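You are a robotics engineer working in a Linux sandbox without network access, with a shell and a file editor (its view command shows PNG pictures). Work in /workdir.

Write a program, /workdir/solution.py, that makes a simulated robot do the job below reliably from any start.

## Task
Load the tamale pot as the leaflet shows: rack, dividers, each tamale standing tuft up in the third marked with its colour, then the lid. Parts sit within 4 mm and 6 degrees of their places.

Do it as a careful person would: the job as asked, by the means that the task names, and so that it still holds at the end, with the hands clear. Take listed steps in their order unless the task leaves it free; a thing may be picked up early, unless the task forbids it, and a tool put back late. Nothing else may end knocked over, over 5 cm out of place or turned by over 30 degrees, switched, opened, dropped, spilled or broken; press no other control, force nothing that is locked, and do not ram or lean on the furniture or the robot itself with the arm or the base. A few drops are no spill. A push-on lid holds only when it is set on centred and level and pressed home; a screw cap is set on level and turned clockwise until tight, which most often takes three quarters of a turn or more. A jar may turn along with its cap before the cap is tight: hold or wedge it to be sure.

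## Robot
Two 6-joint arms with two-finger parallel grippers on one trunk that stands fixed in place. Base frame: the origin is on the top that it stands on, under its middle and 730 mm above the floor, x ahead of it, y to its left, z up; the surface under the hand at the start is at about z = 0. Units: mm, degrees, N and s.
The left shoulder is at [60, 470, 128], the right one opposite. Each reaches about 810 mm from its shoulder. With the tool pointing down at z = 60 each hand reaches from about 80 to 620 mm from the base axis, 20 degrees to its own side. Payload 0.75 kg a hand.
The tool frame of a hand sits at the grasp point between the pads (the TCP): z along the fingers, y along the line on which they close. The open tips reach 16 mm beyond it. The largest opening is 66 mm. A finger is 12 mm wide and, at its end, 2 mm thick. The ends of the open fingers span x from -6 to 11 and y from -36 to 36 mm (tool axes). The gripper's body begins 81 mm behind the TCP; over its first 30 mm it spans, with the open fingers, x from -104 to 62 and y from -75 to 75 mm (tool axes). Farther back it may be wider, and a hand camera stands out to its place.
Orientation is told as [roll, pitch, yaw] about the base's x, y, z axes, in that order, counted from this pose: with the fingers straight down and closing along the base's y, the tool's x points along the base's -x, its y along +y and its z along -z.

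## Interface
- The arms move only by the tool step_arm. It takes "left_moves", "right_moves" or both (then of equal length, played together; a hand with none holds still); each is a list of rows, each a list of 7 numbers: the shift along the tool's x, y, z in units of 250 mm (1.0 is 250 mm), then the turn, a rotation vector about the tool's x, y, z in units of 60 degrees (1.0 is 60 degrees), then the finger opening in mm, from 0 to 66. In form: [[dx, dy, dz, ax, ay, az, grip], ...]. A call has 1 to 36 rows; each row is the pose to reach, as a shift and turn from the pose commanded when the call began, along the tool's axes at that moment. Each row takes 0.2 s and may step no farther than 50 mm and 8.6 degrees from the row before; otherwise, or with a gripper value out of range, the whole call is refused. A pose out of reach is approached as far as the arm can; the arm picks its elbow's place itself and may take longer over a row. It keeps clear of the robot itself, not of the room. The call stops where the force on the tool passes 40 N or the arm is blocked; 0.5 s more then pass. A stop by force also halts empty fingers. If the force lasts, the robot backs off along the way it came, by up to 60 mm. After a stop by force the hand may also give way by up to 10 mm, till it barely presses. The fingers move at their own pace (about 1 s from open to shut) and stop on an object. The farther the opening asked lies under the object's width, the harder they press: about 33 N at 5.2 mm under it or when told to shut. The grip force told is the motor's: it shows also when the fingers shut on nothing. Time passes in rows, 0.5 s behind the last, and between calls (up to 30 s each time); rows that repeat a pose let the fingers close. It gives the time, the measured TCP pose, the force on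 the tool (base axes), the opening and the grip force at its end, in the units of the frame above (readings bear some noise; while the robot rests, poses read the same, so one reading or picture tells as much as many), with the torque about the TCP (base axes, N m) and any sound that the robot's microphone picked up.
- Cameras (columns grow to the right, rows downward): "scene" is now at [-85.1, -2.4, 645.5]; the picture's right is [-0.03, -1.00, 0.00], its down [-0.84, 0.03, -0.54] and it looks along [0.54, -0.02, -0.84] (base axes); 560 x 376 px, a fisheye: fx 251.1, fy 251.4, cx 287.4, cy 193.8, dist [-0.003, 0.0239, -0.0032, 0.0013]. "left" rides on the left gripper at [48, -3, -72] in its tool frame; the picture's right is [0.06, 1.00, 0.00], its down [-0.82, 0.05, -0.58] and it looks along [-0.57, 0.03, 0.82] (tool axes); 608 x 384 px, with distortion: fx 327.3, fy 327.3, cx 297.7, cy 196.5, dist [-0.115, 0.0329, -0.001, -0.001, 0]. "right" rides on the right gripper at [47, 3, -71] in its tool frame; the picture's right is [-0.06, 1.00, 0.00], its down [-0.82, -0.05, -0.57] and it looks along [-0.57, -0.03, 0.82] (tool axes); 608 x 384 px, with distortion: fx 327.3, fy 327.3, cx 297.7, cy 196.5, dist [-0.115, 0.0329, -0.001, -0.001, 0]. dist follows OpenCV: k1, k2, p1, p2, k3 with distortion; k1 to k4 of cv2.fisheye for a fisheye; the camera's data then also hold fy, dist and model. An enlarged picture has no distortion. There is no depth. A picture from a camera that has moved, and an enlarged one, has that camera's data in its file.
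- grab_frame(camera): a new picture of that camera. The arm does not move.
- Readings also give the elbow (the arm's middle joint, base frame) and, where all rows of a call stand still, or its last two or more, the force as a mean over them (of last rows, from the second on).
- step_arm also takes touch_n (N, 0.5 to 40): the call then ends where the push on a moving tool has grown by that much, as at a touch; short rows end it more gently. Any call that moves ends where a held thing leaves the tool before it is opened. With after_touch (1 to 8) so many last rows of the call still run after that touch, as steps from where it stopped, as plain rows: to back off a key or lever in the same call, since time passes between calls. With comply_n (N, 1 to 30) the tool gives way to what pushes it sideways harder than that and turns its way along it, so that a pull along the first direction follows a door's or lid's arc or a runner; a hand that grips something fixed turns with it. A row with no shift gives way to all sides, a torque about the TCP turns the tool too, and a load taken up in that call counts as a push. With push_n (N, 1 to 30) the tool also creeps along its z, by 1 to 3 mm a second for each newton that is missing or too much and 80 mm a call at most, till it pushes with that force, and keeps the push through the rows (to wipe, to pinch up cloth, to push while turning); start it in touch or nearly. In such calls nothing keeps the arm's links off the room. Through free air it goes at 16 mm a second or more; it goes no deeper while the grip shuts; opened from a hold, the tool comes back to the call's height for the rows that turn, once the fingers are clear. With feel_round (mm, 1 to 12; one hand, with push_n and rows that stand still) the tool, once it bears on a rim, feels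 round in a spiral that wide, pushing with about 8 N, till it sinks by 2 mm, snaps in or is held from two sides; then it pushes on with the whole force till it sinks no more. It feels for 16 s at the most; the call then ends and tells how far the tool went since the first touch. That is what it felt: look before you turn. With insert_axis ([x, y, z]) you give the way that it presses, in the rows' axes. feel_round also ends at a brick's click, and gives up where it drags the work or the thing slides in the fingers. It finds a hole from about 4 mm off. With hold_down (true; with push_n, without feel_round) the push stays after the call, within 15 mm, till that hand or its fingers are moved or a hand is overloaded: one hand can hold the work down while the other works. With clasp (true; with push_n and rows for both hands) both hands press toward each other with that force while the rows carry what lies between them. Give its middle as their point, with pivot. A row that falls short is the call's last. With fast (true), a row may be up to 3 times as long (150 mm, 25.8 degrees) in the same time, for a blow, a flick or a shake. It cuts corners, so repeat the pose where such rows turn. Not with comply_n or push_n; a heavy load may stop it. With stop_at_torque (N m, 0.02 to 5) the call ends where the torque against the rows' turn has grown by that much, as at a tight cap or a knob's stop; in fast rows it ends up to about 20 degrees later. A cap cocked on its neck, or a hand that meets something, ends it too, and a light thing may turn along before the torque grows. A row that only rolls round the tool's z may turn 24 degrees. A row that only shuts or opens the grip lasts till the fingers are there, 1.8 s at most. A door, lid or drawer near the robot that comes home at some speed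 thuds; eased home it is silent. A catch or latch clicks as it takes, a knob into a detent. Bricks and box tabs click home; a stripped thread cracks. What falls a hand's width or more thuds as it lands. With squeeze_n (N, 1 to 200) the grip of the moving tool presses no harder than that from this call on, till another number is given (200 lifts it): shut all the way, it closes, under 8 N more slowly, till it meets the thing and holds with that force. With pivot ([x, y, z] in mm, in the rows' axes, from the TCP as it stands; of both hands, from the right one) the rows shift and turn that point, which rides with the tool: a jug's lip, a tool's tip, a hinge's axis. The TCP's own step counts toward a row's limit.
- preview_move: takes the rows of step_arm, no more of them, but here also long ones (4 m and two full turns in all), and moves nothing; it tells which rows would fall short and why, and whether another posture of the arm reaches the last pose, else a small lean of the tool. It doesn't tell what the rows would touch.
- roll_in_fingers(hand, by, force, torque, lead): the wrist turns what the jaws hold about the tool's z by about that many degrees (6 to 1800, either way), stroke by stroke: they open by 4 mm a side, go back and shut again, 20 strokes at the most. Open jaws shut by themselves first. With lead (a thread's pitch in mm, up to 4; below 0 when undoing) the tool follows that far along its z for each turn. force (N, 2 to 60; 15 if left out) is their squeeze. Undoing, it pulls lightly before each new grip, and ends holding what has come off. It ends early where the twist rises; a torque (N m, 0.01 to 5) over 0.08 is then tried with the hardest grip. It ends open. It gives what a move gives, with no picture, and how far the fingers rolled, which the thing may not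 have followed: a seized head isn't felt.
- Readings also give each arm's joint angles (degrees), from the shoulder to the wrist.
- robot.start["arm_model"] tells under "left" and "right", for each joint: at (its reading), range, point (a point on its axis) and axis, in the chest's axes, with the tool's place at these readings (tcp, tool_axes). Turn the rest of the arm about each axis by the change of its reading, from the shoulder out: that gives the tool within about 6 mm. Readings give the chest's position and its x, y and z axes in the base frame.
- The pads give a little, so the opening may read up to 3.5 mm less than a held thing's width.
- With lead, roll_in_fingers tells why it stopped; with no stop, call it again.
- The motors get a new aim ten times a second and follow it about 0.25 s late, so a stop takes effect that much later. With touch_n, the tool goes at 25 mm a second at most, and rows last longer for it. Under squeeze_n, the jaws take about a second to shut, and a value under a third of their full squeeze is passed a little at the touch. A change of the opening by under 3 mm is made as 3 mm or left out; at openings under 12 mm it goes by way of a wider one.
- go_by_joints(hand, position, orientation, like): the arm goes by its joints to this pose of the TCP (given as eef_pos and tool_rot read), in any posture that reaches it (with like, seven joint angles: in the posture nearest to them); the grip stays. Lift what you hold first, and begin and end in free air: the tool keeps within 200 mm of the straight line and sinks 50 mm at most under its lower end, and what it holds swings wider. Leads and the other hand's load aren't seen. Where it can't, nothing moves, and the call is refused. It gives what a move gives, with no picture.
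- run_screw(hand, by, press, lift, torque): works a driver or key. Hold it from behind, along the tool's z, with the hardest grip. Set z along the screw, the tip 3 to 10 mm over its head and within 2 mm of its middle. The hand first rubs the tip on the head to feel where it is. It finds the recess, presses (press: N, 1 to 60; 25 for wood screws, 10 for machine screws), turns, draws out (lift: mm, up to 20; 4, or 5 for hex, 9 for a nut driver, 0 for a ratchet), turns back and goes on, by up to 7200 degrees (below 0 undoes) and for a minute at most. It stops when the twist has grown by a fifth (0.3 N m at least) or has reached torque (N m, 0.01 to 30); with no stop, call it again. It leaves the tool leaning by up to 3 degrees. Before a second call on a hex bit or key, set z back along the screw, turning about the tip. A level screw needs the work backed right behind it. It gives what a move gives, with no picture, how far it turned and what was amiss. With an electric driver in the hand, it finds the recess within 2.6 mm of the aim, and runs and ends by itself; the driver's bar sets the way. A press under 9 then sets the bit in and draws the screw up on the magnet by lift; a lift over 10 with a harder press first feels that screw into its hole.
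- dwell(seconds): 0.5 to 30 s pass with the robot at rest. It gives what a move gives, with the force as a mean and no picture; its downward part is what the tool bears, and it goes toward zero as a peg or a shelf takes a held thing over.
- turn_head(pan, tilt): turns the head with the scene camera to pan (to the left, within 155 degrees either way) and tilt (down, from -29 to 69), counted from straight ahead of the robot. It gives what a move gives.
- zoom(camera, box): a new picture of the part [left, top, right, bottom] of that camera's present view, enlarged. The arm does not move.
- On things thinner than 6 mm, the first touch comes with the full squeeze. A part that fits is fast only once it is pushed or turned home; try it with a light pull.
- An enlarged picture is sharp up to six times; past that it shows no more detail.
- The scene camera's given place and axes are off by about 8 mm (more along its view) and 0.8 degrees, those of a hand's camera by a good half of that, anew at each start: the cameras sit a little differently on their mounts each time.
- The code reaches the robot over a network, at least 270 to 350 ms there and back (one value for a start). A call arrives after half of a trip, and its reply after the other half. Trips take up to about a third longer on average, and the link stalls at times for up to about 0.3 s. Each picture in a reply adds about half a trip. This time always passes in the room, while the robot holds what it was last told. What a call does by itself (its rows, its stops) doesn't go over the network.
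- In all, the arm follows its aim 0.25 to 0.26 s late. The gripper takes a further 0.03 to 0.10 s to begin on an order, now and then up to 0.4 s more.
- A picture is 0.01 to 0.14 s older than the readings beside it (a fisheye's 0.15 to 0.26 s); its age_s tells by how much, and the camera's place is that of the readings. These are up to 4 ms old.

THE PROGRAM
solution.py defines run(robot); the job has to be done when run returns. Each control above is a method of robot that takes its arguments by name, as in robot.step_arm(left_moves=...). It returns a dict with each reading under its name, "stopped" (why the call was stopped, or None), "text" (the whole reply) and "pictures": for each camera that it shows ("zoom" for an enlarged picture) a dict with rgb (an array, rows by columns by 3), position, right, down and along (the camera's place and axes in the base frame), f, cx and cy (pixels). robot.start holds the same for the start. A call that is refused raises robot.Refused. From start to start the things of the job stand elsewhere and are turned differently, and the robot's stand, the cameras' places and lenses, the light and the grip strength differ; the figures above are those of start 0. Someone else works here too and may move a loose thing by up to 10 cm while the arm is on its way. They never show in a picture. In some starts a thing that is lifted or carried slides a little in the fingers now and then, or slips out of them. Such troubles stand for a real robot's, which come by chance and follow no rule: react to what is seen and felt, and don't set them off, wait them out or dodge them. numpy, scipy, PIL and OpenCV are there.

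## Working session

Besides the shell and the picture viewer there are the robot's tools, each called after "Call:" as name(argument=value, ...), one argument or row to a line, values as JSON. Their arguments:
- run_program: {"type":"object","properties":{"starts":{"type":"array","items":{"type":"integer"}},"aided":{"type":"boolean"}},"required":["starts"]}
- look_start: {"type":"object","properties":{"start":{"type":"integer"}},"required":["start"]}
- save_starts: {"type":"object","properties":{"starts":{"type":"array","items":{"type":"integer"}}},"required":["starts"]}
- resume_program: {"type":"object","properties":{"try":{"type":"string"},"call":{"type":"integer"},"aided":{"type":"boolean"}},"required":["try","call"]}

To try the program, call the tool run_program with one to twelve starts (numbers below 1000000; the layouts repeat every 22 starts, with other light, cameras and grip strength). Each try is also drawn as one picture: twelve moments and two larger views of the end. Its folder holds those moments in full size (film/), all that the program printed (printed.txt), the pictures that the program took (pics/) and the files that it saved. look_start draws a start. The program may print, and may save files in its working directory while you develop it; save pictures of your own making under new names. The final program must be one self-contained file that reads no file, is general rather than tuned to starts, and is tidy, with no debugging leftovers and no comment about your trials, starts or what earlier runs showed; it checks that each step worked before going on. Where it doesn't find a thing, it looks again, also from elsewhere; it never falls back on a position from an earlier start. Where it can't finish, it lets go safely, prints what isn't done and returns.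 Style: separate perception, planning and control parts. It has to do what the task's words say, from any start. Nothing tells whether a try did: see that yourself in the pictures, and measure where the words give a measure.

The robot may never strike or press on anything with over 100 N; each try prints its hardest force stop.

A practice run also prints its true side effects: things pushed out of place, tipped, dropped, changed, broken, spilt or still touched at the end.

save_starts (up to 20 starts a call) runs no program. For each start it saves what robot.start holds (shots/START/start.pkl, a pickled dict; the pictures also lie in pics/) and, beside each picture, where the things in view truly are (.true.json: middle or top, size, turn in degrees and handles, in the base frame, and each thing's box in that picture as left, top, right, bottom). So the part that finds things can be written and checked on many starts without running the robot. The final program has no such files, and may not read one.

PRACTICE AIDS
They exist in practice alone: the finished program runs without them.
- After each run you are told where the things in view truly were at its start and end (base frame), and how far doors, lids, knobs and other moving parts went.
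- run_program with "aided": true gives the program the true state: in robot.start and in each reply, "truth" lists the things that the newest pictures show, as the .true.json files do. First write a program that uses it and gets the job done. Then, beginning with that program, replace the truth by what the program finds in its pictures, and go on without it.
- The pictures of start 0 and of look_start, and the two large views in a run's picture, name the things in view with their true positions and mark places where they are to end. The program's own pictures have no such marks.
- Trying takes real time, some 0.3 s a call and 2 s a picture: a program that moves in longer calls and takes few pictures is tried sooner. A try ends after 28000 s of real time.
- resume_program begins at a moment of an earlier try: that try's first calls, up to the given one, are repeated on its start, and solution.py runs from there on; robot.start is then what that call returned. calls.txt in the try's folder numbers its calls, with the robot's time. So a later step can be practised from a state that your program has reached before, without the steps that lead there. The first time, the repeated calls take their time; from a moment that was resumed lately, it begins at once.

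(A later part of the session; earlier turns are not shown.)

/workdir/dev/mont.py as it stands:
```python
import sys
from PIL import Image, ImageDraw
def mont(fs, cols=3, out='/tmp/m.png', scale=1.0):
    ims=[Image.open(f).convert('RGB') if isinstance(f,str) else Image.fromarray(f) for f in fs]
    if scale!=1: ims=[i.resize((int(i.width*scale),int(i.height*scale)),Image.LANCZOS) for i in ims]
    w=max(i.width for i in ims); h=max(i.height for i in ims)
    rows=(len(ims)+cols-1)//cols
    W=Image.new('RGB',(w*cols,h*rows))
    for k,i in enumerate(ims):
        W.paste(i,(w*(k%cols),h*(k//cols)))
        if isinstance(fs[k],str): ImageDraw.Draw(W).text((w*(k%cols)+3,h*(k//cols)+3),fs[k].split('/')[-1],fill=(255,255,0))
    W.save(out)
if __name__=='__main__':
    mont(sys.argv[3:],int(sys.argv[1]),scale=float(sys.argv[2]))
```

```bash
cd /workdir && cat dev/e6.py dev/t23.py dev/p1.py dev/lg.py; ls runs; ls runs/012_start2 runs/012_start2/film | head -40
```

```text
def work(robot):
    job=Job(robot); job.park(*job.arms.values())
    seed=int(abs(robot.start['left_eef_pos'][0])*10); rng=np.random.default_rng(seed)
    hand='left' if seed%2 else 'right'; a=job.arms[hand]; ch=a.read_chain; sg=HANDS[hand]
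    job.eyes.overview(0,50); job.eyes.zoom([610,-150,195],130); job.eyes.zoom([610,-150,195],90)
    LOG['hand']=hand; LOG['prev']=[]; LOG['probe']=[]
    q0=ch.joints(a.aim); n=0
    while n<500:
        r=rng.uniform(90,330); az=rng.uniform(-30,150)*-sg; p=ch.shoulder*[1,1,0]+polar(r,az,rng.uniform(15,130))
        if rng.random()<0.25: p=np.array([rng.uniform(-30,150),rng.uniform(-160,160),rng.uniform(15,130)])
        M=shift(p)@pointing(rng.uniform(0,360),rng.uniform(0,55),rng.choice([0,180])); q=ch.joints(M)
        if ch.slack(q)<0 or arm_clearance(job.world.fixed,ch,q[None],60)[0]<-5: continue
        n+=1
        pre=ch.joints(raised(M,120))
        way=ch.pose(np.concatenate([np.linspace(q0,pre,9)[1:],np.linspace(pre,q,9)[1:]]))
        rows=[[*s,66] for s in (to_step(inv(a.aim)@way)/np.repeat([250,60],3)).tolist()]
        try: t=robot._r.preview_move(**{hand+'_moves':rows})['text']
        except robot.Refused as e: t='refused '+str(e)
        LOG['prev'].append((q,pre,t))
        if n<6: dbg(t)
    def raw(q,rows):
        now=ch.joints(a.aim); a.send(ch.pose(np.linspace(now,q,rows+1)[1:])); LOG['probe'].append((q.copy(),a.read.copy(),rows))
    k=0
    while k<22:
        r=rng.uniform(200,620); az=rng.uniform(0,75)*-sg; p=ch.shoulder*[1,1,0]+polar(r,az,rng.uniform(190,300))
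        if p[0]>440: continue
        M=shift(p)@pointing(az+rng.uniform(-70,70),rng.uniform(0,40)); q=ch.joints(M)
        if ch.slack(q)<4: continue
        k+=1
        try: job.travel(a,M)
        except Trouble: continue
        s=rng.choice([-1,1],6)
        raw(q+1.5*s,2); raw(q+2.5*s,2); robot.dwell(seconds=1); a.note(robot.last); LOG['probe'].append((q+2.5*s,a.read.copy(),0))
        raw(q+2.7*s,1); raw(q+2.4*s,1); raw(q+1.0*s,2); raw(q,2); raw(q-0.2*s,1)
from lg import *
import re, collections
np.set_printoptions(precision=3)
X=[];Y=[];S=[];ID=[]; PV=[]
for k,d in enumerate(sorted(glob.glob('../runs/013_*'))):
    L=pickle.load(open(d+'/log.pkl','rb')); s=L['start']; h=L['hand']; ch=Chain(s['arm_model'][h],np.array(s['chest position']))
    A=np.array([p[0] for p in L['probe']]).reshape(-1,8,6); R=np.array([p[1] for p in L['probe']]).reshape(-1,8,6); sg=np.sign(A[:,1]-A[:,0]); lead=A-R
    for i,w in ((0,1),(1,1),(5,-1),(6,-1)):
        e,wr,t=ch.links(R[:,i]); a=polar(1.0,bearing(wr-ch.shoulder)); re_,rw,rt=[((x-ch.shoulder)*a).sum(-1)/300 for x in (e,wr,place_of(t))]
        X.append(np.column_stack([re_,rw-re_,rt-rw])); Y.append(lead[:,i]); S.append(sg*w); ID.append(np.full(len(A),k))
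    for q,pre,t in L['prev']: PV.append((h,ch,q,t))
X,Y,S,ID=map(np.concatenate,(X,Y,S,ID))
for j,cols in ((0,[]),(1,[0]),(1,[0,2]),(2,[]),(2,[2]),(3,[]),(4,[]),(4,[2]),(5,[])):
    F=np.column_stack([np.ones(len(X)),X[:,cols]]); M=np.hstack([F,F*S[:,j:j+1]]); c=np.linalg.lstsq(M,Y[:,j],rcond=None)[0]; r=Y[:,j]-M@c
    print('j',j+1,cols,c,'res %.3f'%r.std(),'per start bias',np.array([r[ID==k].mean() for k in range(5)]),'fr',np.array([(r*S[:,j])[ID==k].mean() for k in range(5)]))
print(X.mean(0),X.std(0))
c=collections.Counter()
for h,ch,q,t in PV:
    for m in re.findall(r'row \d+: ([^;]*);',t): c[re.sub(r'[\d.]+','N',m)]+=1
print(c); print([t for _,_,_,t in PV if 'shoulder' in t][:2], [t for _,_,_,t in PV if 'body' in t][:2])
pickle.dump(PV,open('/tmp/pv.pkl','wb'))
from lg import *
import json
C=cals(); cal=C[RUNS[1]]
chains=cal.chains
def truth_of(n):
    T=[]
    for f in glob.glob(f'/workdir/shots/{n}/pics/*.true.json'):
        d=json.load(open(f)); d=d if isinstance(d,list) else d.get('things',d)
        for t in d:
            if not any(u['name']==t['name'] and norm(np.array(u['centre'])-t['centre'])<10 for u in T): T.append(t)
    return T
def world_of(T):
    w=World(robot_solids([c.shoulder for c in chains.values()]),POT_TRUE,dict(pink=180,red=60,green=-60),upright([337,-2,0]))
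    w.seats=seats_in_order(w.thirds)
    for t in T:
        c=np.array(t['centre'],float)
        if 'rack' in t['name']: w.loose.append(Part('rack',upright(c-[0,0,54],t['yaw']+90)))
        elif 'lid' in t['name']: w.loose.append(Part('lid',upright(c-[0,0,21.5])))
        elif 'divider' in t['name']: w.loose.append(Part('divider',upright(c-[0,0,49]))); w.fixed.append(Solid(w.loose[-1].pose,0,18,(36,11)))
        elif t['name'].endswith('tamale'): w.loose.append(Part('tamale',tamale_truth(t),t['name'].split()[0]))
    return w
PARK={h:shift(300,sg*560,340)@pointing(sg*20,10) for h,sg in (('left',1),('right',-1))}
def sim(n,verbose=True):
    w=world_of(truth_of(n)); q={h:chains[h].joints(PARK[h]) for h in chains}; t00=time.time(); worst=0
    for seat in w.seats:
        for tries in range(4):
            t0=time.time()
            cands=[p for p in w.loose if (p.kind,p.colour)==(seat.kind,seat.colour)]
            if not cands: print(n,'none for',seat.kind,seat.colour); break
            cands=[p for p in cands if not p.lies] or cands
            plans=[(plan_loading(w,chains,p,seat),p) for p in cands]
            plans=[x for x in plans if x[0]]
            if not plans: print(n,'NO PLAN',seat.kind,seat.colour,[place_of(p.pose) for p in cands]); break
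            pl,p=min(plans,key=lambda x:x[0].cost); ch=chains[pl.hand]; t1=time.time()
            a=pl.source@pl.grasp; b=pl.target@pl.grasp; sh=pl.shape
            w1=plan_way(w.solids(),ch,q[pl.hand],backed(a,STAND_OFF),sh.width+WIDE)
            load=balls(apply(inv(pl.grasp),sh.balls[:,:3]),sh.balls[:,3])
            w2=plan_way(w.solids(p),ch,ch.joints(raised(a,35)),raised(b,hover_height(w,pl.target)),sh.width,load,pl.grasp[2,:3])
            ga=arm_clearance(w.solids(),ch,ch.joints(a)[None],sh.width+WIDE)[0]; gb=arm_clearance(w.solids(p),ch,ch.joints(b)[None],sh.width+SNUG)[0]
            def ws(x): return 'NOWAY' if x is None else '/'.join(str(len(l)) for l in x)
            worst=max(worst,pl.cost)
            if verbose or w1 is None or w2 is None or pl.cost>11: print(n,'%-12s %-5s cost %.1f lean %3.0f'%(p.name,pl.hand,pl.cost,180-tilt_of(pl.grasp)),np.round(place_of(pl.source)),np.round(ch.joints(a)),'%.1f'%ga,'->',np.round(place_of(pl.target)),np.round(ch.joints(b)),'%.1f'%gb,ws(w1),ws(w2),'%.1f %.1f'%(t1-t0,time.time()-t1))
            p.pose=pl.target; q[pl.hand]=ch.joints(backed(b,STAND_OFF))
            if w.in_pot(pl.target): w.loose.remove(p); seat.part=p; break
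    print(n,'done %.0fs worst %.1f'%(time.time()-t00,worst))
if __name__=='__main__':
    for n in sys.argv[2:]: sim(int(n),sys.argv[1]=='v')
import sys, pickle, glob, time
sys.path.insert(0,'/workdir/dev')
from core import *
from mont import mont
np.set_printoptions(suppress=True, linewidth=200, precision=2)
RUNS=sorted(glob.glob('/workdir/runs/01[01]_start*'))
def load(d):
    L=pickle.load(open(d+'/log.pkl','rb'))
    for v in L['views']:
        v['pic']=dict(v['pic']); v['pic']['rgb']=cv2.imdecode(v['pic']['rgb'],1)
    return L
def setup(L):
    s=L['start']; hands=('left','right')
    chains={h:Chain(s['arm_model'][h],np.array(s['chest position'])) for h in hands}
    mounts={h:inv(read_pose(s,h))@told_pose(s['pictures'][h]) for h in hands}
    return Calibration(chains,mounts)
def mk(cal,v):
    w=View(v["camera"],v["pic"]); w.pose=cal.camera_pose(v["camera"],w.told); return w
def dots(img,px,col=(255,255,0),k=1):
    for p in np.round(np.asarray(px).reshape(-1,2)*k+(k-1)/2).astype(int):
        if 0<=p[0]<img.shape[1] and 0<=p[1]<img.shape[0]: img[p[1],p[0]]=col
    return img
POT_TRUE=upright([332,-2,9],0)
def cals(): return pickle.load(open('/workdir/dev/cals.pkl','rb'))
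def all_truth(L):
    T=[]
    for tr in [L['start'].get('truth')]+[v['truth'] for v in L['views']]:
        for t in tr or []:
            if not any(u['name']==t['name'] and norm(np.array(u['centre'])-t['centre'])<10 for u in T): T.append(t)
    return T
def tamale_truth(t):
    c=np.array(t['centre'],float)
    if t['tilt']<45: return shift(c-[0,0,50])
    a=t['yaw']+90; want=-90 if c[1]<-440 and c[0]<560 else (180 if c[0]<200 else 0)
    if abs(wrap(a-want))>90: a+=180
    return shift(c)@turn('z',a)@turn('y',90)@shift(0,0,-50)
002_start1
004_start0
005_start0
006_start1
006_start2
007_start3
008_start1
009_start1
010_start1
011_start0
011_start11
011_start13
011_start15
011_start16
011_start19
011_start21
011_start4
011_start7
011_start9
012_start0
012_start1
012_start2
012_start4
012_start5
012_start7
013_start0
013_start1
013_start2
013_start4
013_start5
runs/012_start2:
calls.txt
debug.txt
film
film.png
log.pkl
pics
printed.txt
solution.py

runs/012_start2/film:
00_0s.png
01_23s.png
02_62s.png
03_89s.png
04_118s.png
05_147s.png
06_194s.png
07_245s.png
08_306s.png
09_380s.png
10_501s.png
11_619s.png
```

```bash
cd /workdir && head -150 runs/012_start2/debug.txt | cut -c1-220
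```

```text
#2 3s     travel left [300. 560. 340.] miss [-2.1 -0.7  2.2] w 66.0
#4 6s     travel right [ 300. -560.  340.] miss [-0.2  1.4  1.4] w 66.0
#8 14s     travel left [298.  45. 279.] miss [-1.3 -0.6 -2.3] w 66.0
#10 18s     travel left [327.  22. 247.] miss [ 0.7 -0.9 -1.1] w 66.0
#12 23s     travel left [318.   3. 245.] miss [ 1.1  0.2 -0.3] w 66.0
#14 27s     travel left [312.  94. 258.] miss [ 1.1 -0.6 -4.8] w 66.0
#16 30s     travel left [244.  54. 256.] miss [-2.8  0.   0.1] w 66.0
#18 32s     travel left [318.   7. 225.] miss [0.6 2.1 1.7] w 66.0
#20 37s     travel left [313.  61. 270.] miss [-0.2 -1.2 -3.3] w 66.0
#22 44s     travel left [287.  35. 275.] miss [1.3 0.6 1.8] w 66.0
#24 49s     travel left [300. 560. 340.] miss [-1.2 -1.6  3.8] w 66.0
#25 53s     travel right [292. -66. 281.] miss [ 0.4 -0.6 -1.7] w 66.0
#27 57s     travel right [319. -37. 247.] miss [ 2.4 -1.2 -0.8] w 66.0
#29 62s     travel right [304. -23. 251.] miss [ 0.1 -0.  -0.5] w 66.0
#31 66s     travel right [ 302. -122.  258.] miss [ 0.5  0.9 -3. ] w 66.0
#33 69s     travel right [232. -80. 256.] miss [-1.4 -0.8  2.1] w 66.0
#35 72s     travel right [308. -34. 225.] miss [ 0.2 -1.3 -2.2] w 66.0
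#37 76s     travel right [314. -87. 274.] miss [ 0.3  0.3 -3.1] w 66.0
#39 84s     travel right [275. -51. 281.] miss [0.4 0.  1.1] w 66.0
#41 88s     travel right [ 300. -560.  340.] miss [-0.7  0.9  3.4] w 66.0
#41 88s survey begins
#58 88s survey rack [249 213   9]; lid [418 289  10]; divider [ 445 -242    9]; divider [ 445 -311    9]; divider [ 445 -172    9]; pink tamale [ 341 -242    9]; pink tamale [101  15   0]; pink tamale [  62 -106    0]; r
#58 88s TAKE rack left cost 3.2 lean 20 [247. 214.   9.] -> [331.  -1.  12.]
#59 112s     travel left [234. 236. 178.] miss [ 1.  -1.1  1.4] w 56.1
#60 112s   fit0 take rack 47 0.76 d [-0.7  0.3  0.5  0.1 -0.1  0.1] true [249. 213.  63.] err [0.7 0.8 0.4] tilt 0.2/0 dyaw 0.1
#61 114s     straight z 139 miss [ 0.2  0.9 -0.6] [-0.1 -0.2  0.1] w 56.1 F [ 1.2 -1.1  2.2]
#62 114s   fit1 take rack 47 0.73 d [-0.2  0.1 -0.  -0.1 -0.1 -0.1] true [249. 213.  63.] err [0.9 0.9 0.4] tilt 0.1/0 dyaw 0.1
#63 116s     straight z 113 miss [-0.3 -0.6  0. ] [-0.1 -0.2 -0.1] w 56.1 F [-0.4 -0.3  2.1]
#64 118s   grip 0 {'squeeze_n': 30} width 31.5 force 23.4
#65 120s     straight z 148 miss [-1.4  0.8 -3.3] [ 0.7  0.6 -0.1] w 31.5 F [ 0.5 -0.4 -4.9]
#67 124s     travel left [330.   1. 270.] miss [ 1.1  0.5 -2.8] w 31.5
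#69 124s   fit2 measure_load rack 139 0.85 d [-0.3  0.1  1.7  0.3  0.1  0.2] true [333.  -1. 218.] err [ 0.1 -0.   0.9] tilt 0.3/0 dyaw -0.2
#70 126s     straight z 263 miss [ 1.1 -1.2 -8. ] [0.6 0.4 0.2] w 31.5 F [ 6.  -9.5  3.4]
#71 127s     straight z 263 miss [ 0.4 -1.4 -4.2] [ 0.4  0.4 -0.2] w 31.5 F [ 1.9 -2.6 -3.7]
#72 128s     straight z 263 miss [-0.6  0.1  0.9] [-0.2 -0.  -0.1] w 31.5 F [  6.5 -11.8   4.1]
#73 130s     straight z 239 miss [ 0.3  0.7 -0.3] [ 0.1 -0.1  0.2] w 31.5 F [  6.1 -10.7   3.3]
#74 132s     straight z 209 miss [-0.5 -1.5  0.5] [-0.   0.1 -0.2] w 31.5 F [  5.2 -10.6   1.4]
#75 133s     straight z 209 miss [ 0.6 -0.1 -0.2] [ 0.1 -0.1 -0. ] w 31.5 F [ 4.1 -9.2  0.4]
#77 133s   fit3 measure_load rack 135 0.82 d [-0.8  0.5 -0.8 -0.  -0.1  0.1] true [334.  -1. 159.] err [-0.5 -0.6  0.5] tilt 0.1/0 dyaw 0.1
#78 135s     straight z 209 miss [-0.9 -0.4  0.3] [-0.1 -0.   0.2] w 31.5 F [ 0.  -1.3 -4.6]
#79 136s     straight z 209 miss [-0.4 -0.4  1.4] [-0.3  0.1  0.2] w 31.5 F [-2.9  5.3 -4. ]
#80 137s     straight z 209 miss [ 0.3  0.5 -0.2] [0.  0.2 0.1] w 31.5 F [-1.6  3.7 -3.1]
#81 139s     straight z 184 miss [1.6 0.3 0.3] [ 0.1 -0.2 -0.1] w 31.5 F [  4.3 -10.1   1.1]
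#82 140s     straight z 184 miss [ 0.2  0.3 -0.2] [ 0.1 -0.1 -0.1] w 31.5 F [ 5.4 -9.3  0.4]
#83 142s     straight z 113 miss [-0.2 -0.1  2.9] [-0.2  0.   0.1] w 31.5 F [0.9 0.8 4.5]
#84 144s   grip 40 {} width 40.5 force 0.0
#85 146s     straight z 141 miss [-0.3 -1.2  3. ] [-0.3 -0.1 -0.1] w 40.5 F [ 1.4 -1.3 -3.3]
#86 147s     straight z 184 miss [ 0.6 -1.4  2.3] [-0.5 -0.3 -0. ] w 56.3 F [ 0.5 -0.8 -2.4]
#87 147s   fit4 put rack 44 0.73 d [ 1.6 -0.9  2.   0.1  0.1  0.1] true [331.  -3.  67.] err [-0.6  0.1  0.5] tilt 0.1/0 dyaw 0.1
#87 147s TAKE divider right cost 4.4 lean 40 [ 446. -240.    9.] -> [378.  -1.  38.]
#88 152s     travel left [300. 560. 340.] miss [-3.8 -2.2  5.5] w 56.3
#89 155s     travel right [ 408. -235.  155.] miss [-0.2  1.   1. ] w 26.0
#90 155s   fit5 take divider 20 0.95 d [ 0.3 -0.3  0.6  0.9  0.   0. ] true [ 447. -240.   58.] err [-1.4 -0.3  0.6] tilt 1.1/2 dyaw -0.1
#91 157s     straight z 123 miss [-0.4  0.5 -0.8] [-0.1 -0.   0.1] w 26.0 F [-3.5 -3.5  0.6]
#92 157s   fit6 take divider 23 1.00 d [ 0.1 -0.2  0.2 -0.1  0.   0.5] true [ 447. -240.   58.] err [-1.3 -0.5  0.8] tilt 1.2/2 dyaw 0.4
#93 159s     straight z 102 miss [-0.1  0.1 -0.3] [-0.1 -0.3 -0.2] w 26.0 F [-3.7 -4.1  0. ]
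#94 161s   grip 0 {'squeeze_n': 30} width 1.1 force 24.2
#95 163s     straight z 137 miss [-0.3 -0.  -5. ] [-0.3  0.6  0.1] w 1.1 F [ 1.3  0.4 -4.8]
#98 168s     travel right [358.  45. 258.] miss [ 0.9  0.  -7.5] w 1.1
#100 168s   fit7 measure_load divider 52 0.68 d [ 1.  -1.   0.9  0.2 -0.1 -0.2] true [358.  39. 209.] err [-0.5 -0.4 -0.5] tilt 0.7/0 dyaw -0.2
#102 173s     travel right [384.   0. 257.] miss [-0.6  0.6 -0.1] w 1.1
#103 174s     straight z 252 miss [-0.7  0.4  1.7] [ 0.4  0.4 -0.4] w 1.1 F [2.4 5.7 2.2]
#104 176s     straight z 252 miss [1.4 1.5 0.7] [ 0.1 -0.4  0.1] w 1.1 F [ 4.7 13.6  3. ]
#105 177s     straight z 252 miss [ 0.2 -0.5 -1.1] [ 0.1  0.  -0.2] w 1.1 F [ 5.6 13.5  2.4]
#106 178s     straight z 217 miss [ 0.8  1.8 -0.8] [0.1 0.2 0.1] w 1.1 F [ 4.8 13.3  2.5]
#107 179s     straight z 217 miss [ 0.2  0.6 -0. ] [ 0.1  0.1 -0. ] w 1.1 F [ 5.1 12.4  1.8]
#108 181s     straight z 194 miss [-0.2 -0.7  1.3] [ 0.  -0.1 -0.1] w 1.1 F [ 4.2 11.4  1.5]
#109 182s     straight z 194 miss [-0.9 -0.3 -2.6] [-0.   0.3  0.2] w 1.1 F [-0.6 -1.9  0.6]
#110 184s     straight z 194 miss [-0.5 -0.4 -0.3] [-0.4  0.2  0.3] w 1.1 F [-3.2 -9.2 -2.9]
#111 186s     straight z 128 miss [ 1.3 -0.1  1.9] [-0.4 -0.7  0. ] w 1.1 F [-0.9  2.5 11.7]
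#112 187s   grip 10 {} width 9.9 force 0.0
#113 189s     straight z 148 miss [ 2.1 -0.5  3.7] [ 0.3 -0.2 -0.2] w 9.9 F [ 0.2  0.4 -3.4]
#114 191s     straight z 183 miss [-3.6  1.3  3.7] [ 0.3  0.  -0.1] w 26.0 F [ 2.   6.3 -1.2]
#115 191s   fit8 put divider 28 1.00 d [ 0.  -0.3  0.4  0.3  0.6  0.4] true [380.  -2.  88.] err [-1.  -0.3 -1.1] tilt 0.6/0 dyaw 0.4
#115 191s TAKE divider right cost 4.6 lean 40 [ 446. -310.    9.] -> [308.  39.  38.]
#116 194s     travel right [ 409. -305.  155.] miss [-0.1 -0.8  3.6] w 26.0
#117 194s   fit9 take divider 20 1.00 d [ 0.1 -1.5  0.2 -0.2  0.   0.2] true [ 447. -310.   58.] err [-1.2 -1.1  0.3] tilt 2.1/2 dyaw -0.0
#118 197s     straight z 123 miss [ 0.7 -0.8 -2. ] [-0.  -0.1  0.3] w 26.0 F [-3.5 -2.3  0.7]
#119 197s   fit10 take divider 23 1.00 d [0.1 0.4 0.3 0.5 0.  0.3] true [ 447. -310.   58.] err [-1.1 -0.7  0.5] tilt 1.6/2 dyaw 0.3
#120 199s     straight z 102 miss [ 0.  -0.1  0.4] [ 0.1 -0.1  0.2] w 26.0 F [-3.4 -3.4  0.4]
#121 201s   grip 0 {'squeeze_n': 30} width 1.1 force 24.2
#122 202s     straight z 137 miss [ 0.9 -1.1  2.2] [ 0.3 -0.3 -0.3] w 1.1 F [ 0.3 -0.6 -5.2]
#123 207s     travel right [304.  45. 258.] miss [ 3.1 -0.5 -4.7] w 1.1
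#125 207s   fit11 measure_load divider 46 0.61 d [ 0.1 -0.5  0.3  0.1 -0.3 -0.6] true [312.  39. 212.] err [-0.1 -1.  -1.3] tilt 0.5/0 dyaw -0.7
#126 209s     straight z 253 miss [ 0.4  0.2 -8.6] [-1.   0.5  0.2] w 1.1 F [ 8.5 12.4  3.7]
#127 210s     straight z 253 miss [-0.3 -0.1  2.3] [ 0.6 -0.4 -0.2] w 1.1 F [5.2 6.7 1. ]
#128 212s     straight z 253 miss [-0.4 -0.3  0.7] [ 0.1 -0.2  0.2] w 1.1 F [-5.  -6.7 -3.3]
#129 214s     straight z 217 miss [-0.1 -1.4 -7.8] [-0.9  0.3  0.1] w 1.1 F [ 8.  10.7  2.5]
#130 215s     straight z 217 miss [ 0.  -0.3 -4.1] [-0.3  0.4  0.1] w 1.1 F [ 0.5  1.7 -3.1]
#131 216s     straight z 217 miss [0.8 0.8 1.5] [0.2 0.  0.1] w 1.1 F [ 0.2  0.8 -3.9]
#132 217s     straight z 217 miss [-1.4 -0.9  1. ] [ 0.1 -0.1  0.3] w 1.1 F [ 1.8  2.9 -2. ]
#133 218s     straight z 217 miss [0.1 0.4 0.6] [ 0.1 -0.2 -0.1] w 1.1 F [-4.9 -8.  -2.7]
#134 219s     straight z 194 miss [-0.2 -0.2 -0.8] [-0.2 -0.1  0.1] w 1.1 F [ 6.9 10.1  0.9]
#135 222s     straight z 128 miss [0.8 0.1 2.4] [ 0.1  0.1 -0.5] w 1.1 F [0.3 0.6 2.2]
#136 223s   grip 10 {} width 9.9 force 0.1
#137 225s     straight z 152 miss [ 0.3  0.3 -1.5] [ 0.   0.3 -0.3] w 9.9 F [ 0.6  0.9 -4. ]
#138 227s     straight z 182 miss [ 1.9 -1.1  1.2] [ 0.1 -0.  -0.2] w 26.0 F [ 1.1 -0.1 -3.6]
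#139 227s   fit12 put divider 26 0.81 d [-0.2  0.  -0.5 -0.1 -0.5  0.2] true [308.  40.  88.] err [ 0.6 -1.4 -2. ] tilt 0.5/0 dyaw 0.2
#139 227s TAKE divider right cost 3.4 lean 5 [ 446. -170.    9.] -> [308. -42.  38.]
#140 232s     travel right [ 440. -165.  173.] miss [-2.   2.2  1.9] w 26.0
#141 232s   fit13 take divider 21 1.00 d [ 0.1 -0.9  0.  -0.1  0.  -0.1] true [ 447. -170.   58.] err [-1.4 -0.8  0.1] tilt 2.1/2 dyaw -0.2
#142 234s     straight z 131 miss [0.3 0.3 2.9] [-0.  -0.4  0.2] w 26.0 F [0.3 1.3 3.2]
#143 234s   fit14 take divider 23 1.00 d [ 1.2 -0.6  0.4 -0.5  0.   0.1] true [ 447. -170.   58.] err [-0.2 -1.4  0.6] tilt 2.5/2 dyaw -0.1
#144 236s     straight z 104 miss [0.7 0.  0.7] [ 0.1 -0.1 -0.3] w 26.0 F [1.5 1.4 2.3]
#145 238s   grip 0 {'squeeze_n': 30} width 1.1 force 23.9
#146 240s     straight z 138 miss [-0.9  1.1 -3.2] [0.  0.2 0. ] w 1.1 F [ 1.2  1.1 -4.1]
#148 245s     travel right [308. -42. 260.] miss [-1.6 -1.8 -1.9] w 1.1
#150 245s   fit15 measure_load divider 66 0.80 d [ 0.1 -0.3  1.   0.3 -0.5  0.1] true [307. -44. 215.] err [ 0.1 -1.1 -0.9] tilt 0.2/0 dyaw 0.1
#151 247s     straight z 254 miss [-0.8  1.  -0.2] [0.1 0.3 0.5] w 1.1 F [0.6 0.9 2.4]
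#152 248s     straight z 254 miss [-0.2  0.4 -1.9] [-0.1  0.1  0.1] w 1.1 F [3.3 8.8 2. ]
#153 249s     straight z 254 miss [-0.9 -1.4  1.7] [-0.1  0.1 -0.2] w 1.1 F [ 2.   2.9 -3.3]
#154 250s     straight z 254 miss [0.5 0.4 2.6] [ 0.5 -0.4  0. ] w 1.1 F [-3.4 -5.  -2.3]
#155 251s     straight z 254 miss [ 0.1 -0.2 -0. ] [-0.1 -0.   0.1] w 1.1 F [-4.3 -7.6 -4.1]
#156 253s     straight z 219 miss [-0.5 -0.2 -0.7] [-0.4  0.3  0.1] w 1.1 F [ 6.3 11.1  3.5]
#157 255s     straight z 196 miss [-0.2 -0.6  0.2] [-0.3 -0.  -0.1] w 1.1 F [ 5.  10.   2.3]
#158 257s     straight z 130 miss [-0.   0.2  1.5] [0.2 0.  0. ] w 1.1 F [ 0.7  2.7 11.7]
#159 259s   grip 10 {} width 9.9 force 0.0
#160 260s     straight z 156 miss [-0.4  0.   1.9] [ 0.3 -0.1  0.1] w 9.9 F [ 0.4  0.5 -4.3]
#161 262s     straight z 200 miss [-1.2 -0.9  2.4] [ 0.2 -0.   0.1] w 26.0 F [ 0.7  1.3 -3. ]
#162 262s   fit16 put divider 18 0.62 d [-0.  0. -0. -0.  0.  0.] true [308. -42.  88.] err [ 0.5 -0.7 -1.5] tilt 0.0/0 dyaw 0.0
#162 262s TAKE pink tamale right cost 6.1 lean 35 [101.  15.   0.] -> [279.  39.  38.]
#163 266s     travel right [109. -30. 156.] miss [ 1.   0.5 -1.6] w 46.0
#164 266s   fit17 take pink tamale 46 0.82 d [ 1.9 -0.6 -4.2 -0.5 -0.   0. ] true [102.  15.  50.] err [-0.3  1.9 -4. ] tilt 0.4/0
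#165 269s     straight z 118 miss [0.5 3.2 3.2] [ 0.8 -0.   0.1] w 46.0 F [-0.9 -5.   1.1]
#166 269s   fit18 take pink tamale 37 0.79 d [-0.7 -0.3 -0.2 -0.   0.2 -0. ] true [102.  15.  50.] err [ 0.1  1.3 -4.1] tilt 0.4/0
#167 271s     straight z 95 miss [ 1.4 -0.2 -0.2] [ 0.2  0.1 -0.4] w 46.0 F [-0.9 -4.7  0.3]
#168 274s   grip 0 {'squeeze_n': 6} width 18.5 force 4.0
#169 276s     straight z 130 miss [-1.2 -1.  -0.8] [-0.2 -0.2  0.5] w 18.5 F [-0.7  0.6 -4.5]
#170 278s     travel right [280.  35. 265.] miss [ 1.6 -1.5 -1.3] w 18.5
#172 278s   fit19 measure_load pink tamale 84 0.58 d [-3.1 -1.   2.6  1.2 -0.  -0. ] true [283.  34. 218.] err [ 0.2 -0.1 -0.7] tilt 1.4/0
#173 281s     straight z 257 miss [-0.6 -0.7 -6.1] [-0.7  0.3  0.1] w 18.5 F [ 5.5 10.2  1.7]
#174 282s     straight z 257 miss [ 1.  -0.1 -1. ] [-0.2 -0.3 -0.1] w 18.5 F [ 1.1  1.7 -3. ]
#175 283s     straight z 257 miss [0.6 0.6 0. ] [-0.  -0.2 -0. ] w 18.5 F [ 0.4  2.7 -3. ]
#176 285s     straight z 204 miss [ 0.7 -0.4  0.3] [-0.  -0.1  0.3] w 18.5 F [0.4 1.  1.9]
#177 287s     straight z 164 miss [ 1.1 -0.7 -0.6] [-0.1 -0.  -0.4] w 18.5 F [1.3 0.8 1.8]
#178 288s     straight z 164 miss [0.2 0.4 1.1] [ 0.1 -0.2 -0.1] w 18.5 F [-4.  -7.3 -2.8]
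#179 290s     straight z 133 miss [-0.1  0.4  2.5] [ 0.6 -0.2 -0.1] w 18.5 F [-0.6 -0.5  3.8]
#180 292s   grip 28 {} width 27.5 force 0.1
#181 293s     straight z 156 miss [ 1.  -0.8  0.1] [ 0.2 -0.2 -0.3] w 27.5 F [ 4.7  7.1 -1.5]
#182 294s     straight z 190 miss [1.5 1.  1.6] [ 0.2 -0.2  0.1] w 46.4 F [4.6 6.8 0.4]
#183 294s   fit20 put pink tamale 38 0.79 d [ 0.4  0.6 -1.  -0.3  3.1 -0. ] true [279.  40.  89.] err [ 0.3 -0.7 -2.5] tilt 3.1/0
#183 294s TAKE pink tamale left cost 6.2 lean 35 [  62. -107.    0.] -> [279. -43.  38.]
#184 300s     travel right [ 300. -560.  340.] miss [-3.9  2.7  5.1] w 46.4
#185 306s     travel left [ 97. -78. 156.] miss [-1.   1.4  2.3] w 46.4
#186 306s   fit21 take pink tamale 53 0.84 d [-3.  -1.3  1.   0.1 -0.4 -0. ] true [  62. -107.   50.] err [1.4 3.4 1.1] tilt 0.5/0
#187 308s     straight z 123 miss [ 2.3 -0.3  1.2] [0.1 0.1 0.2] w 46.4 F [ 0.7 -0.9  2.3]
#188 308s   fit22 take pink tamale 67 0.78 d [ 1.  -0.  -0.8  0.2 -0.5  0. ] true [  62. -107.   50.] err [0.5 2.8 0.3] tilt 1.1/0
#189 311s     straight z 99 miss [ 0.4  0.3 -0. ] [-0.2  0.1 -0. ] w 46.4 F [ 0.5 -1.1  1.7]
#190 314s   grip 0 {'squeeze_n': 6} width 19.4 force 5.2
#191 316s     straight z 132 miss [-0.4  1.6 -4.9] [ 0.6  0.2 -0.2] w 19.4 F [-0.2 -2.3 -5.8]
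```

View /workdir/start0/pics/000_scene.png

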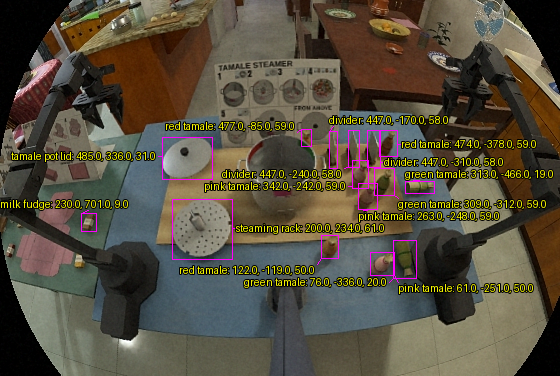

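View /workdir/runs/012_start2/film.png

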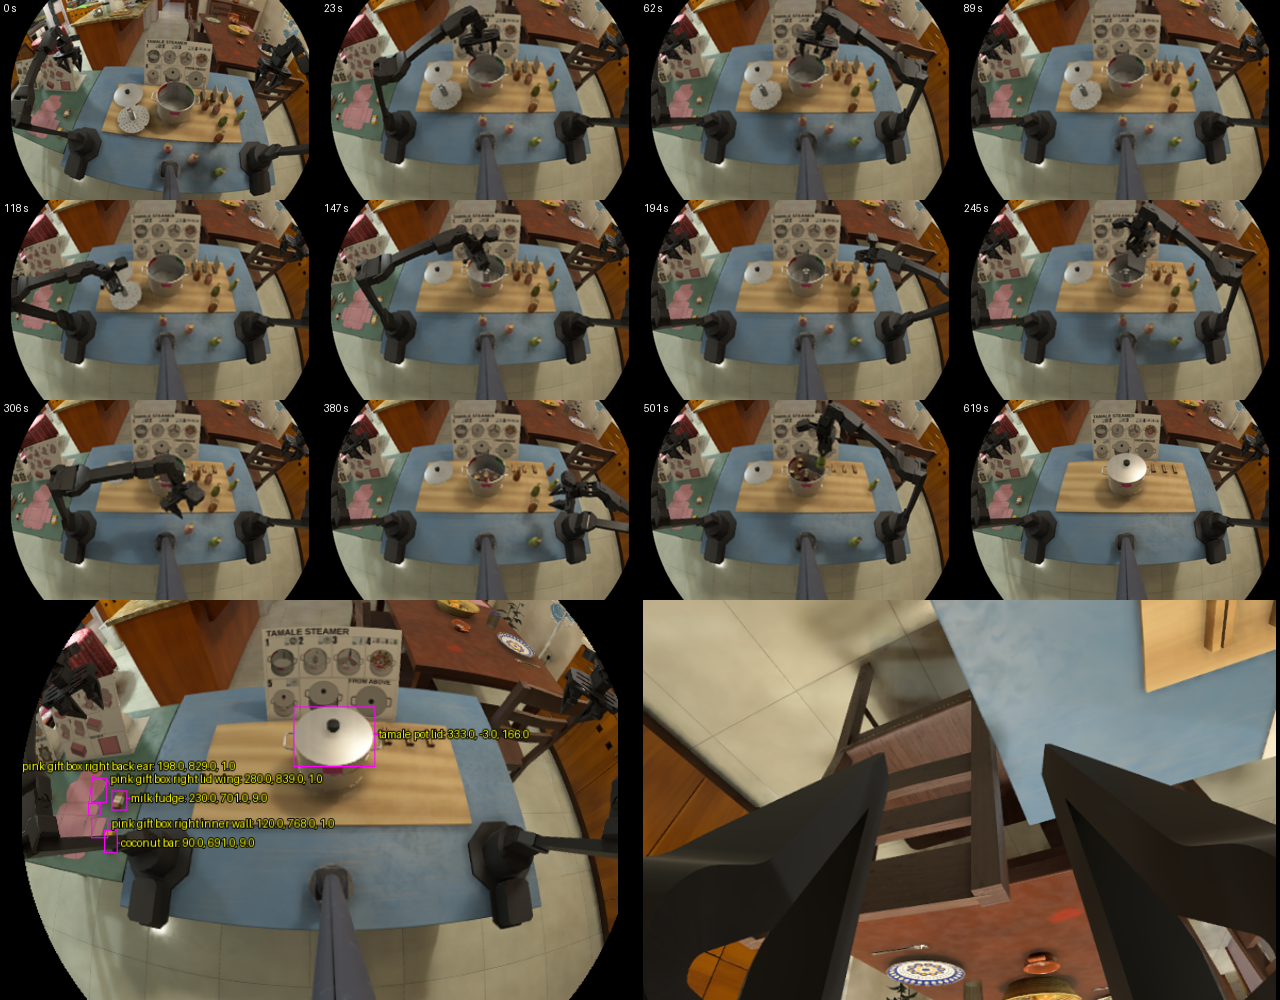

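```bash
cd /workdir && cat runs/012_start2/printed.txt; ls runs/013_start0/pics | head; tail -n +150 runs/012_start2/debug.txt | grep -v "straight\|travel" | cut -c1-200 | tail -70; ls shots/0/pics; cat shots/0/pics/*scene*.true.json | head -c 3500
```

```text
000_left.json
000_left.png
000_right.json
000_right.png
000_scene.json
000_scene.png
007_scene.json
007_scene.png
008_zoom.json
008_zoom.png
#194 318s   fit23 measure_load pink tamale 117 0.71 d [-0.5  0.6  1.8  1.1  1.2  0. ] true [283. -42. 218.] err [-1.1  0.6 -0.4] tilt 1.8/2
#202 333s   grip 28 {} width 28.4 force 0.2
#205 336s   fit24 put pink tamale 42 0.68 d [-0.9  0.3  2.2 -0.1 -0.9  0. ] true [281. -44.  89.] err [-0.6  1.9  0.7] tilt 0.9/0
#205 336s TAKE pink tamale right cost 4.2 lean 15 [ 342. -241.    9.] -> [292.  -1.  38.]
#208 345s   fit25 take pink tamale 57 0.63 d [ 1.6 -2.2 -1.8 -0.3  0.   0. ] true [ 342. -242.   59.] err [ 1.7 -0.4 -1.8] tilt 0.4/0
#210 347s   fit26 take pink tamale 61 0.68 d [ 0.  -0.1  0.8 -0.1 -0.1 -0. ] true [ 342. -242.   59.] err [ 1.8 -0.4 -1. ] tilt 0.5/0
#212 352s   grip 0 {'squeeze_n': 6} width 18.3 force 4.3
#216 358s   fit27 measure_load pink tamale 116 0.70 d [ 1.  -0.3  2.7  0.6 -0.5 -0. ] true [293.  -1. 214.] err [-0.1  0.1 -0.9] tilt 0.4/1
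#226 373s   grip 27 {} width 27.3 force 0.1
#229 376s   fit28 put pink tamale 53 0.59 d [ 0.4  1.4 -0.7  0.1  0.9 -0. ] true [292.  -1.  89.] err [ 0.2  0.2 -2.2] tilt 0.9/0
#229 376s TAKE red tamale right cost 8.3 lean 35 [ 168. -236.    9.] -> [393.  24.  38.]
#231 380s   fit29 take red tamale 40 0.87 d [-0.9 -2.  -0.1 -0.3  0.1  0. ] true [ 168. -236.   59.] err [ 1.1 -1.3 -0.3] tilt 0.4/0
#233 382s   fit30 take red tamale 45 0.75 d [-0.2 -0.4  0.1 -0.2  0.1  0. ] true [ 168. -236.   59.] err [ 1.4 -1.7 -0.2] tilt 0.6/0
#235 388s   grip 0 {'squeeze_n': 6} width 18.7 force 5.0
#239 394s   fit31 measure_load red tamale 92 0.59 d [ 1.1 -0.4  1.8  0.5 -1.1  0. ] true [393.  24. 213.] err [-0.  -0.1 -0.2] tilt 0.7/1
#249 408s   grip 28 {} width 27.5 force 0.1
#252 411s   fit32 put red tamale 23 0.49 d [ 0.9  0.8  3.4 -0.8  0.1 -0. ] true [394.  26.  89.] err [-0.7 -2.2  1.9] tilt 0.8/0
#252 411s TAKE red tamale right cost 8.4 lean 35 [ 364. -177.    9.] -> [322.  64.  38.]
#254 415s   fit33 take red tamale 43 0.88 d [ 1.3 -2.2 -1.  -0.1 -0.1  0. ] true [ 365. -178.   59.] err [ 1.5 -0.6 -0.7] tilt 0.2/0
#256 417s   fit34 take red tamale 42 0.75 d [ 1.  -0.  -0.8  0.  -0.  -0. ] true [ 365. -178.   59.] err [ 2.3  0.  -1.5] tilt 0.2/0
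#258 423s   grip 0 {'squeeze_n': 6} width 18.3 force 5.2
#263 429s   fit35 measure_load red tamale 71 0.52 d [-3.9 -0.7  1.1 -1.  -0.6 -0. ] true [319.  61. 212.] err [ 0.8 -0.8 -1. ] tilt 1.3/1
#272 443s   grip 27 {} width 27.1 force 0.1
#275 446s   fit36 put red tamale 17 0.37 d [ 0.3  7.   1.2  2.  -0.7 -0. ] true [318.  67.  89.] err [-1.4  0.4 -0.3] tilt 2.1/0
#275 446s TAKE red tamale right cost 5.9 lean 25 [ 426. -410.   -0.] -> [351.  33.  38.]
#277 451s   fit37 take red tamale 50 0.78 d [ 3.2 -1.3 -0.2  0.2  0.1 -0. ] true [ 425. -412.   50.] err [ 2.8 -0.3 -0.5] tilt 0.1/0
#279 453s   fit38 take red tamale 62 0.71 d [ 0.1 -0.4  0.5  0.  -0.1  0. ] true [ 425. -412.   50.] err [ 3.  -0.7  0. ] tilt 0.1/0
#281 459s   grip 0 {'squeeze_n': 6} width 18.3 force 4.5
#286 465s   fit39 measure_load red tamale 106 0.62 d [-0.1 -0.7  3.1  1.2 -2.3  0. ] true [349.  30. 216.] err [-0.3  0.9 -0.4] tilt 2.2/2
#295 479s   grip 27 {} width 27.1 force 0.1
#298 482s   fit40 put red tamale 37 0.63 d [-2.   0.8  0.1 -0.1  1.  -0. ] true [350.  31.  89.] err [-0.2 -0.5 -1.4] tilt 1.0/0
#298 482s TAKE green tamale right cost 7.3 lean 5 [ 265. -269.    9.] -> [322. -67.  38.]
#300 486s   fit41 take green tamale 53 0.62 d [ 0.5 -2.6 -0.7 -0.6  0.1  0. ] true [ 265. -270.   59.] err [ 1.8 -1.1 -0.7] tilt 0.6/0
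#302 489s   fit42 take green tamale 70 0.78 d [ 0.6 -0.2 -1.7  0.1  0.   0. ] true [ 265. -270.   59.] err [ 2.3 -0.8 -2.5] tilt 0.6/0
#304 494s   grip 0 {'squeeze_n': 6} width 18.0 force 3.7
#308 499s   fit43 measure_load green tamale 106 0.66 d [ 0.8 -0.2  5.2  0.8 -1.1 -0. ] true [322. -67. 218.] err [ 0.2  0.3 -0.1] tilt 1.1/1
#314 510s   grip 27 {} width 26.2 force 0.1
#317 513s   fit44 put green tamale 32 0.37 d [-0.2  0.3 -1.3 -0.9  3.   0. ] true [322. -67.  89.] err [ 0.2 -0.8 -2.8] tilt 3.1/0
#317 513s TAKE green tamale right cost 6.0 lean 35 [  -2. -227.    0.] -> [393. -26.  38.]
#319 518s   fit45 take green tamale 44 0.88 d [-1.3 -0.1 -1.1  0.1 -0.  -0. ] true [  -2. -226.   50.] err [-0.3 -1.1 -1.1] tilt 0.4/0
#321 520s   fit46 take green tamale 52 0.78 d [ 0.2 -0.2 -0.9 -0.   0.2 -0. ] true [  -2. -226.   50.] err [-0.1 -0.8 -2. ] tilt 0.4/0
#323 525s   grip 0 {'squeeze_n': 6} width 18.0 force 6.1
#327 531s   fit47 measure_load green tamale 88 0.56 d [ 1.4 -1.5  1.8  0.1 -1.4  0. ] true [392. -27. 215.] err [ 1.1  0.5 -1.1] tilt 0.6/0
#337 546s   grip 27 {} width 26.8 force 0.0
#340 549s   fit48 put green tamale 40 0.82 d [-3.3  0.5  1.2  0.3  0.4 -0. ] true [391. -27.  89.] err [-0.7 -0.3 -0.3] tilt 0.5/0
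#340 549s TAKE green tamale right cost 4.2 lean 15 [ 311. -392.   -0.] -> [351. -35.  38.]
#342 553s   fit49 take green tamale 54 0.62 d [-1.4  6.   8.  -0.3 -0.2  0. ] true [ 304. -388.   59.] err [ 2.  -0.4 -1.1] tilt 0.3/0
#344 556s   fit50 take green tamale 65 0.72 d [-0.7 -0.8  2.5 -0.3 -0.4  0. ] true [ 304. -388.   59.] err [ 1.6 -1.4  1.4] tilt 0.6/0
#346 561s   grip 0 {'squeeze_n': 6} width 18.7 force 5.2
#350 566s   fit51 measure_load green tamale 114 0.67 d [ 0.7 -0.6  0.9  0.3 -0.2 -0. ] true [351. -35. 215.] err [ 0.3  0.5 -0.3] tilt 0.5/1
#357 578s   grip 28 {} width 27.7 force 0.1
#360 581s   fit52 put green tamale 57 0.63 d [-0.1 -0.4  1.4 -1.2 -2.  -0. ] true [351. -37.  89.] err [ 0.8  1.  -0.1] tilt 2.3/0
#360 581s TAKE lid left cost 4.4 lean 15 [416. 291.  10.] -> [331.  -1. 144.]
#363 588s   fit53 take lid 58 0.87 d [ 1.7  2.4  0.  -0.2 -0.4 -0. ] true [420. 290.  31.] err [0.7 0.4 0.6] tilt 0.6/0
#365 591s   fit54 take lid 50 0.81 d [-0.4  0.3 -0.2  0.  -0.1  0. ] true [420. 290.  31.] err [0.5 0.9 0.4] tilt 0.7/0
#367 594s   grip 0 {'squeeze_n': 30} width 28.8 force 23.7
#371 600s   fit55 measure_load lid 95 0.66 d [ 1.5 -0.3  0.9 -0.2  0.  -0. ] true [333.  -6. 193.] err [-0.7  0.8 -0.3] tilt 0.1/1
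#378 611s   grip 38 {} width 37.8 force 0.2
#381 614s   fit56 put lid 64 0.93 d [ 1.2  0.1  0.1  0.  -0.4  0. ] true [333.  -3. 166.] err [-0.3 -0.  -0.4] tilt 0.4/0
#382 619s end
000_left.json
000_left.png
000_left.true.json
000_right.json
000_right.png
000_right.true.json
000_scene.json
000_scene.png
000_scene.true.json
{"time_s": 0.0, "things": [{"name": "steaming rack", "centre": [200.0, 234.0, 61.0], "size": [176.0, 176.0, 108.0], "yaw": -173.0, "tilt": 5, "foot_top_z": [-4.0, 125.0], "box": [172, 199, 232, 259]}, {"name": "divider", "centre": [447.0, -170.0, 58.0], "size": [83.0, 2.0, 98.0], "yaw": 0.0, "tilt": 2, "foot_top_z": [9.0, 107.0], "box": [329, 131, 337, 168]}, {"name": "divider", "centre": [447.0, -240.0, 58.0], "size": [83.0, 2.0, 98.0], "yaw": 0.0, "tilt": 2, "foot_top_z": [9.0, 107.0], "box": [348, 130, 359, 167]}, {"name": "divider", "centre": [447.0, -310.0, 58.0], "size": [83.0, 2.0, 98.0], "yaw": 0.0, "tilt": 2, "foot_top_z": [9.0, 107.0], "box": [367, 130, 380, 167]}, {"name": "green tamale", "centre": [313.0, -466.0, 19.0], "size": [39.0, 39.0, 100.0], "yaw": -179.0, "tilt": 90, "foot_top_z": [-5.0, 43.0], "box": [405, 181, 434, 193]}, {"name": "green tamale", "centre": [76.0, -336.0, 20.0], "size": [39.0, 39.0, 100.0], "yaw": 90.0, "tilt": 90, "foot_top_z": [-4.0, 43.0], "box": [393, 240, 416, 278]}, {"name": "green tamale", "centre": [309.0, -312.0, 59.0], "size": [39.0, 39.0, 100.0], "yaw": -20.0, "tilt": 0, "foot_top_z": [9.0, 109.0], "box": [374, 168, 394, 195]}, {"name": "red tamale", "centre": [122.0, -119.0, 50.0], "size": [39.0, 39.0, 100.0], "yaw": -177.0, "tilt": 0, "foot_top_z": [0.0, 100.0], "box": [321, 235, 338, 258]}, {"name": "red tamale", "centre": [477.0, -85.0, 59.0], "size": [39.0, 39.0, 100.0], "yaw": 92.0, "tilt": 0, "foot_top_z":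 [9.0, 109.0], "box": [301, 129, 311, 146]}, {"name": "red tamale", "centre": [474.0, -378.0, 59.0], "size": [39.0, 39.0, 100.0], "yaw": 99.0, "tilt": 0, "foot_top_z": [9.0, 109.0], "box": [379, 130, 397, 156]}, {"name": "pink tamale", "centre": [61.0, -251.0, 50.0], "size": [39.0, 39.0, 100.0], "yaw": 36.0, "tilt": 0, "foot_top_z": [0.0, 100.0], "box": [370, 252, 394, 275]}, {"name": "pink tamale", "centre": [263.0, -248.0, 59.0], "size": [39.0, 39.0, 100.0], "yaw": -169.0, "tilt": 0, "foot_top_z": [9.0, 109.0], "box": [358, 183, 377, 209]}, {"name": "pink tamale", "centre": [342.0, -242.0, 59.0], "size": [39.0, 39.0, 100.0], "yaw": -74.0, "tilt": 0, "foot_top_z": [9.0, 109.0], "box": [352, 160, 368, 188]}, {"name": "tamale pot lid", "centre": [485.0, 336.0, 31.0], "size": [190.0, 190.0, 43.0], "yaw": 13.0, "tilt": 0, "foot_top_z": [9.0, 52.0], "box": [162, 137, 212, 179]}, {"name": "milk fudge", "centre": [230.0, 701.0, 9.0], "size": [58.0, 34.0, 17.0], "yaw": 176.0, "tilt": 0, "foot_top_z": [0.0, 17.0], "box": [81, 213, 96, 231]}]}
```

```bash
cd /workdir && ls runs/013_start0/pics runs/013_start1/pics runs/002_start1/pics runs/004_start0/pics | head -60; ls pics
```

```text
runs/002_start1/pics:
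000_left.json
000_left.png
000_right.json
000_right.png
000_scene.json
000_scene.png

runs/004_start0/pics:
000_left.json
000_left.png
000_right.json
000_right.png
000_scene.json
000_scene.png
001_zoom.json
001_zoom.png
002_zoom.json
002_zoom.png
003_zoom.json
003_zoom.png
004_zoom.json
004_zoom.png
005_zoom.json
005_zoom.png
006_zoom.json
006_zoom.png

runs/013_start0/pics:
000_left.json
000_left.png
000_right.json
000_right.png
000_scene.json
000_scene.png
007_scene.json
007_scene.png
008_zoom.json
008_zoom.png
009_zoom.json
009_zoom.png

runs/013_start1/pics:
000_left.json
000_left.png
000_right.json
000_right.png
000_scene.json
000_scene.png
007_scene.json
007_scene.png
008_zoom.json
008_zoom.png
009_zoom.json
009_zoom.png
```

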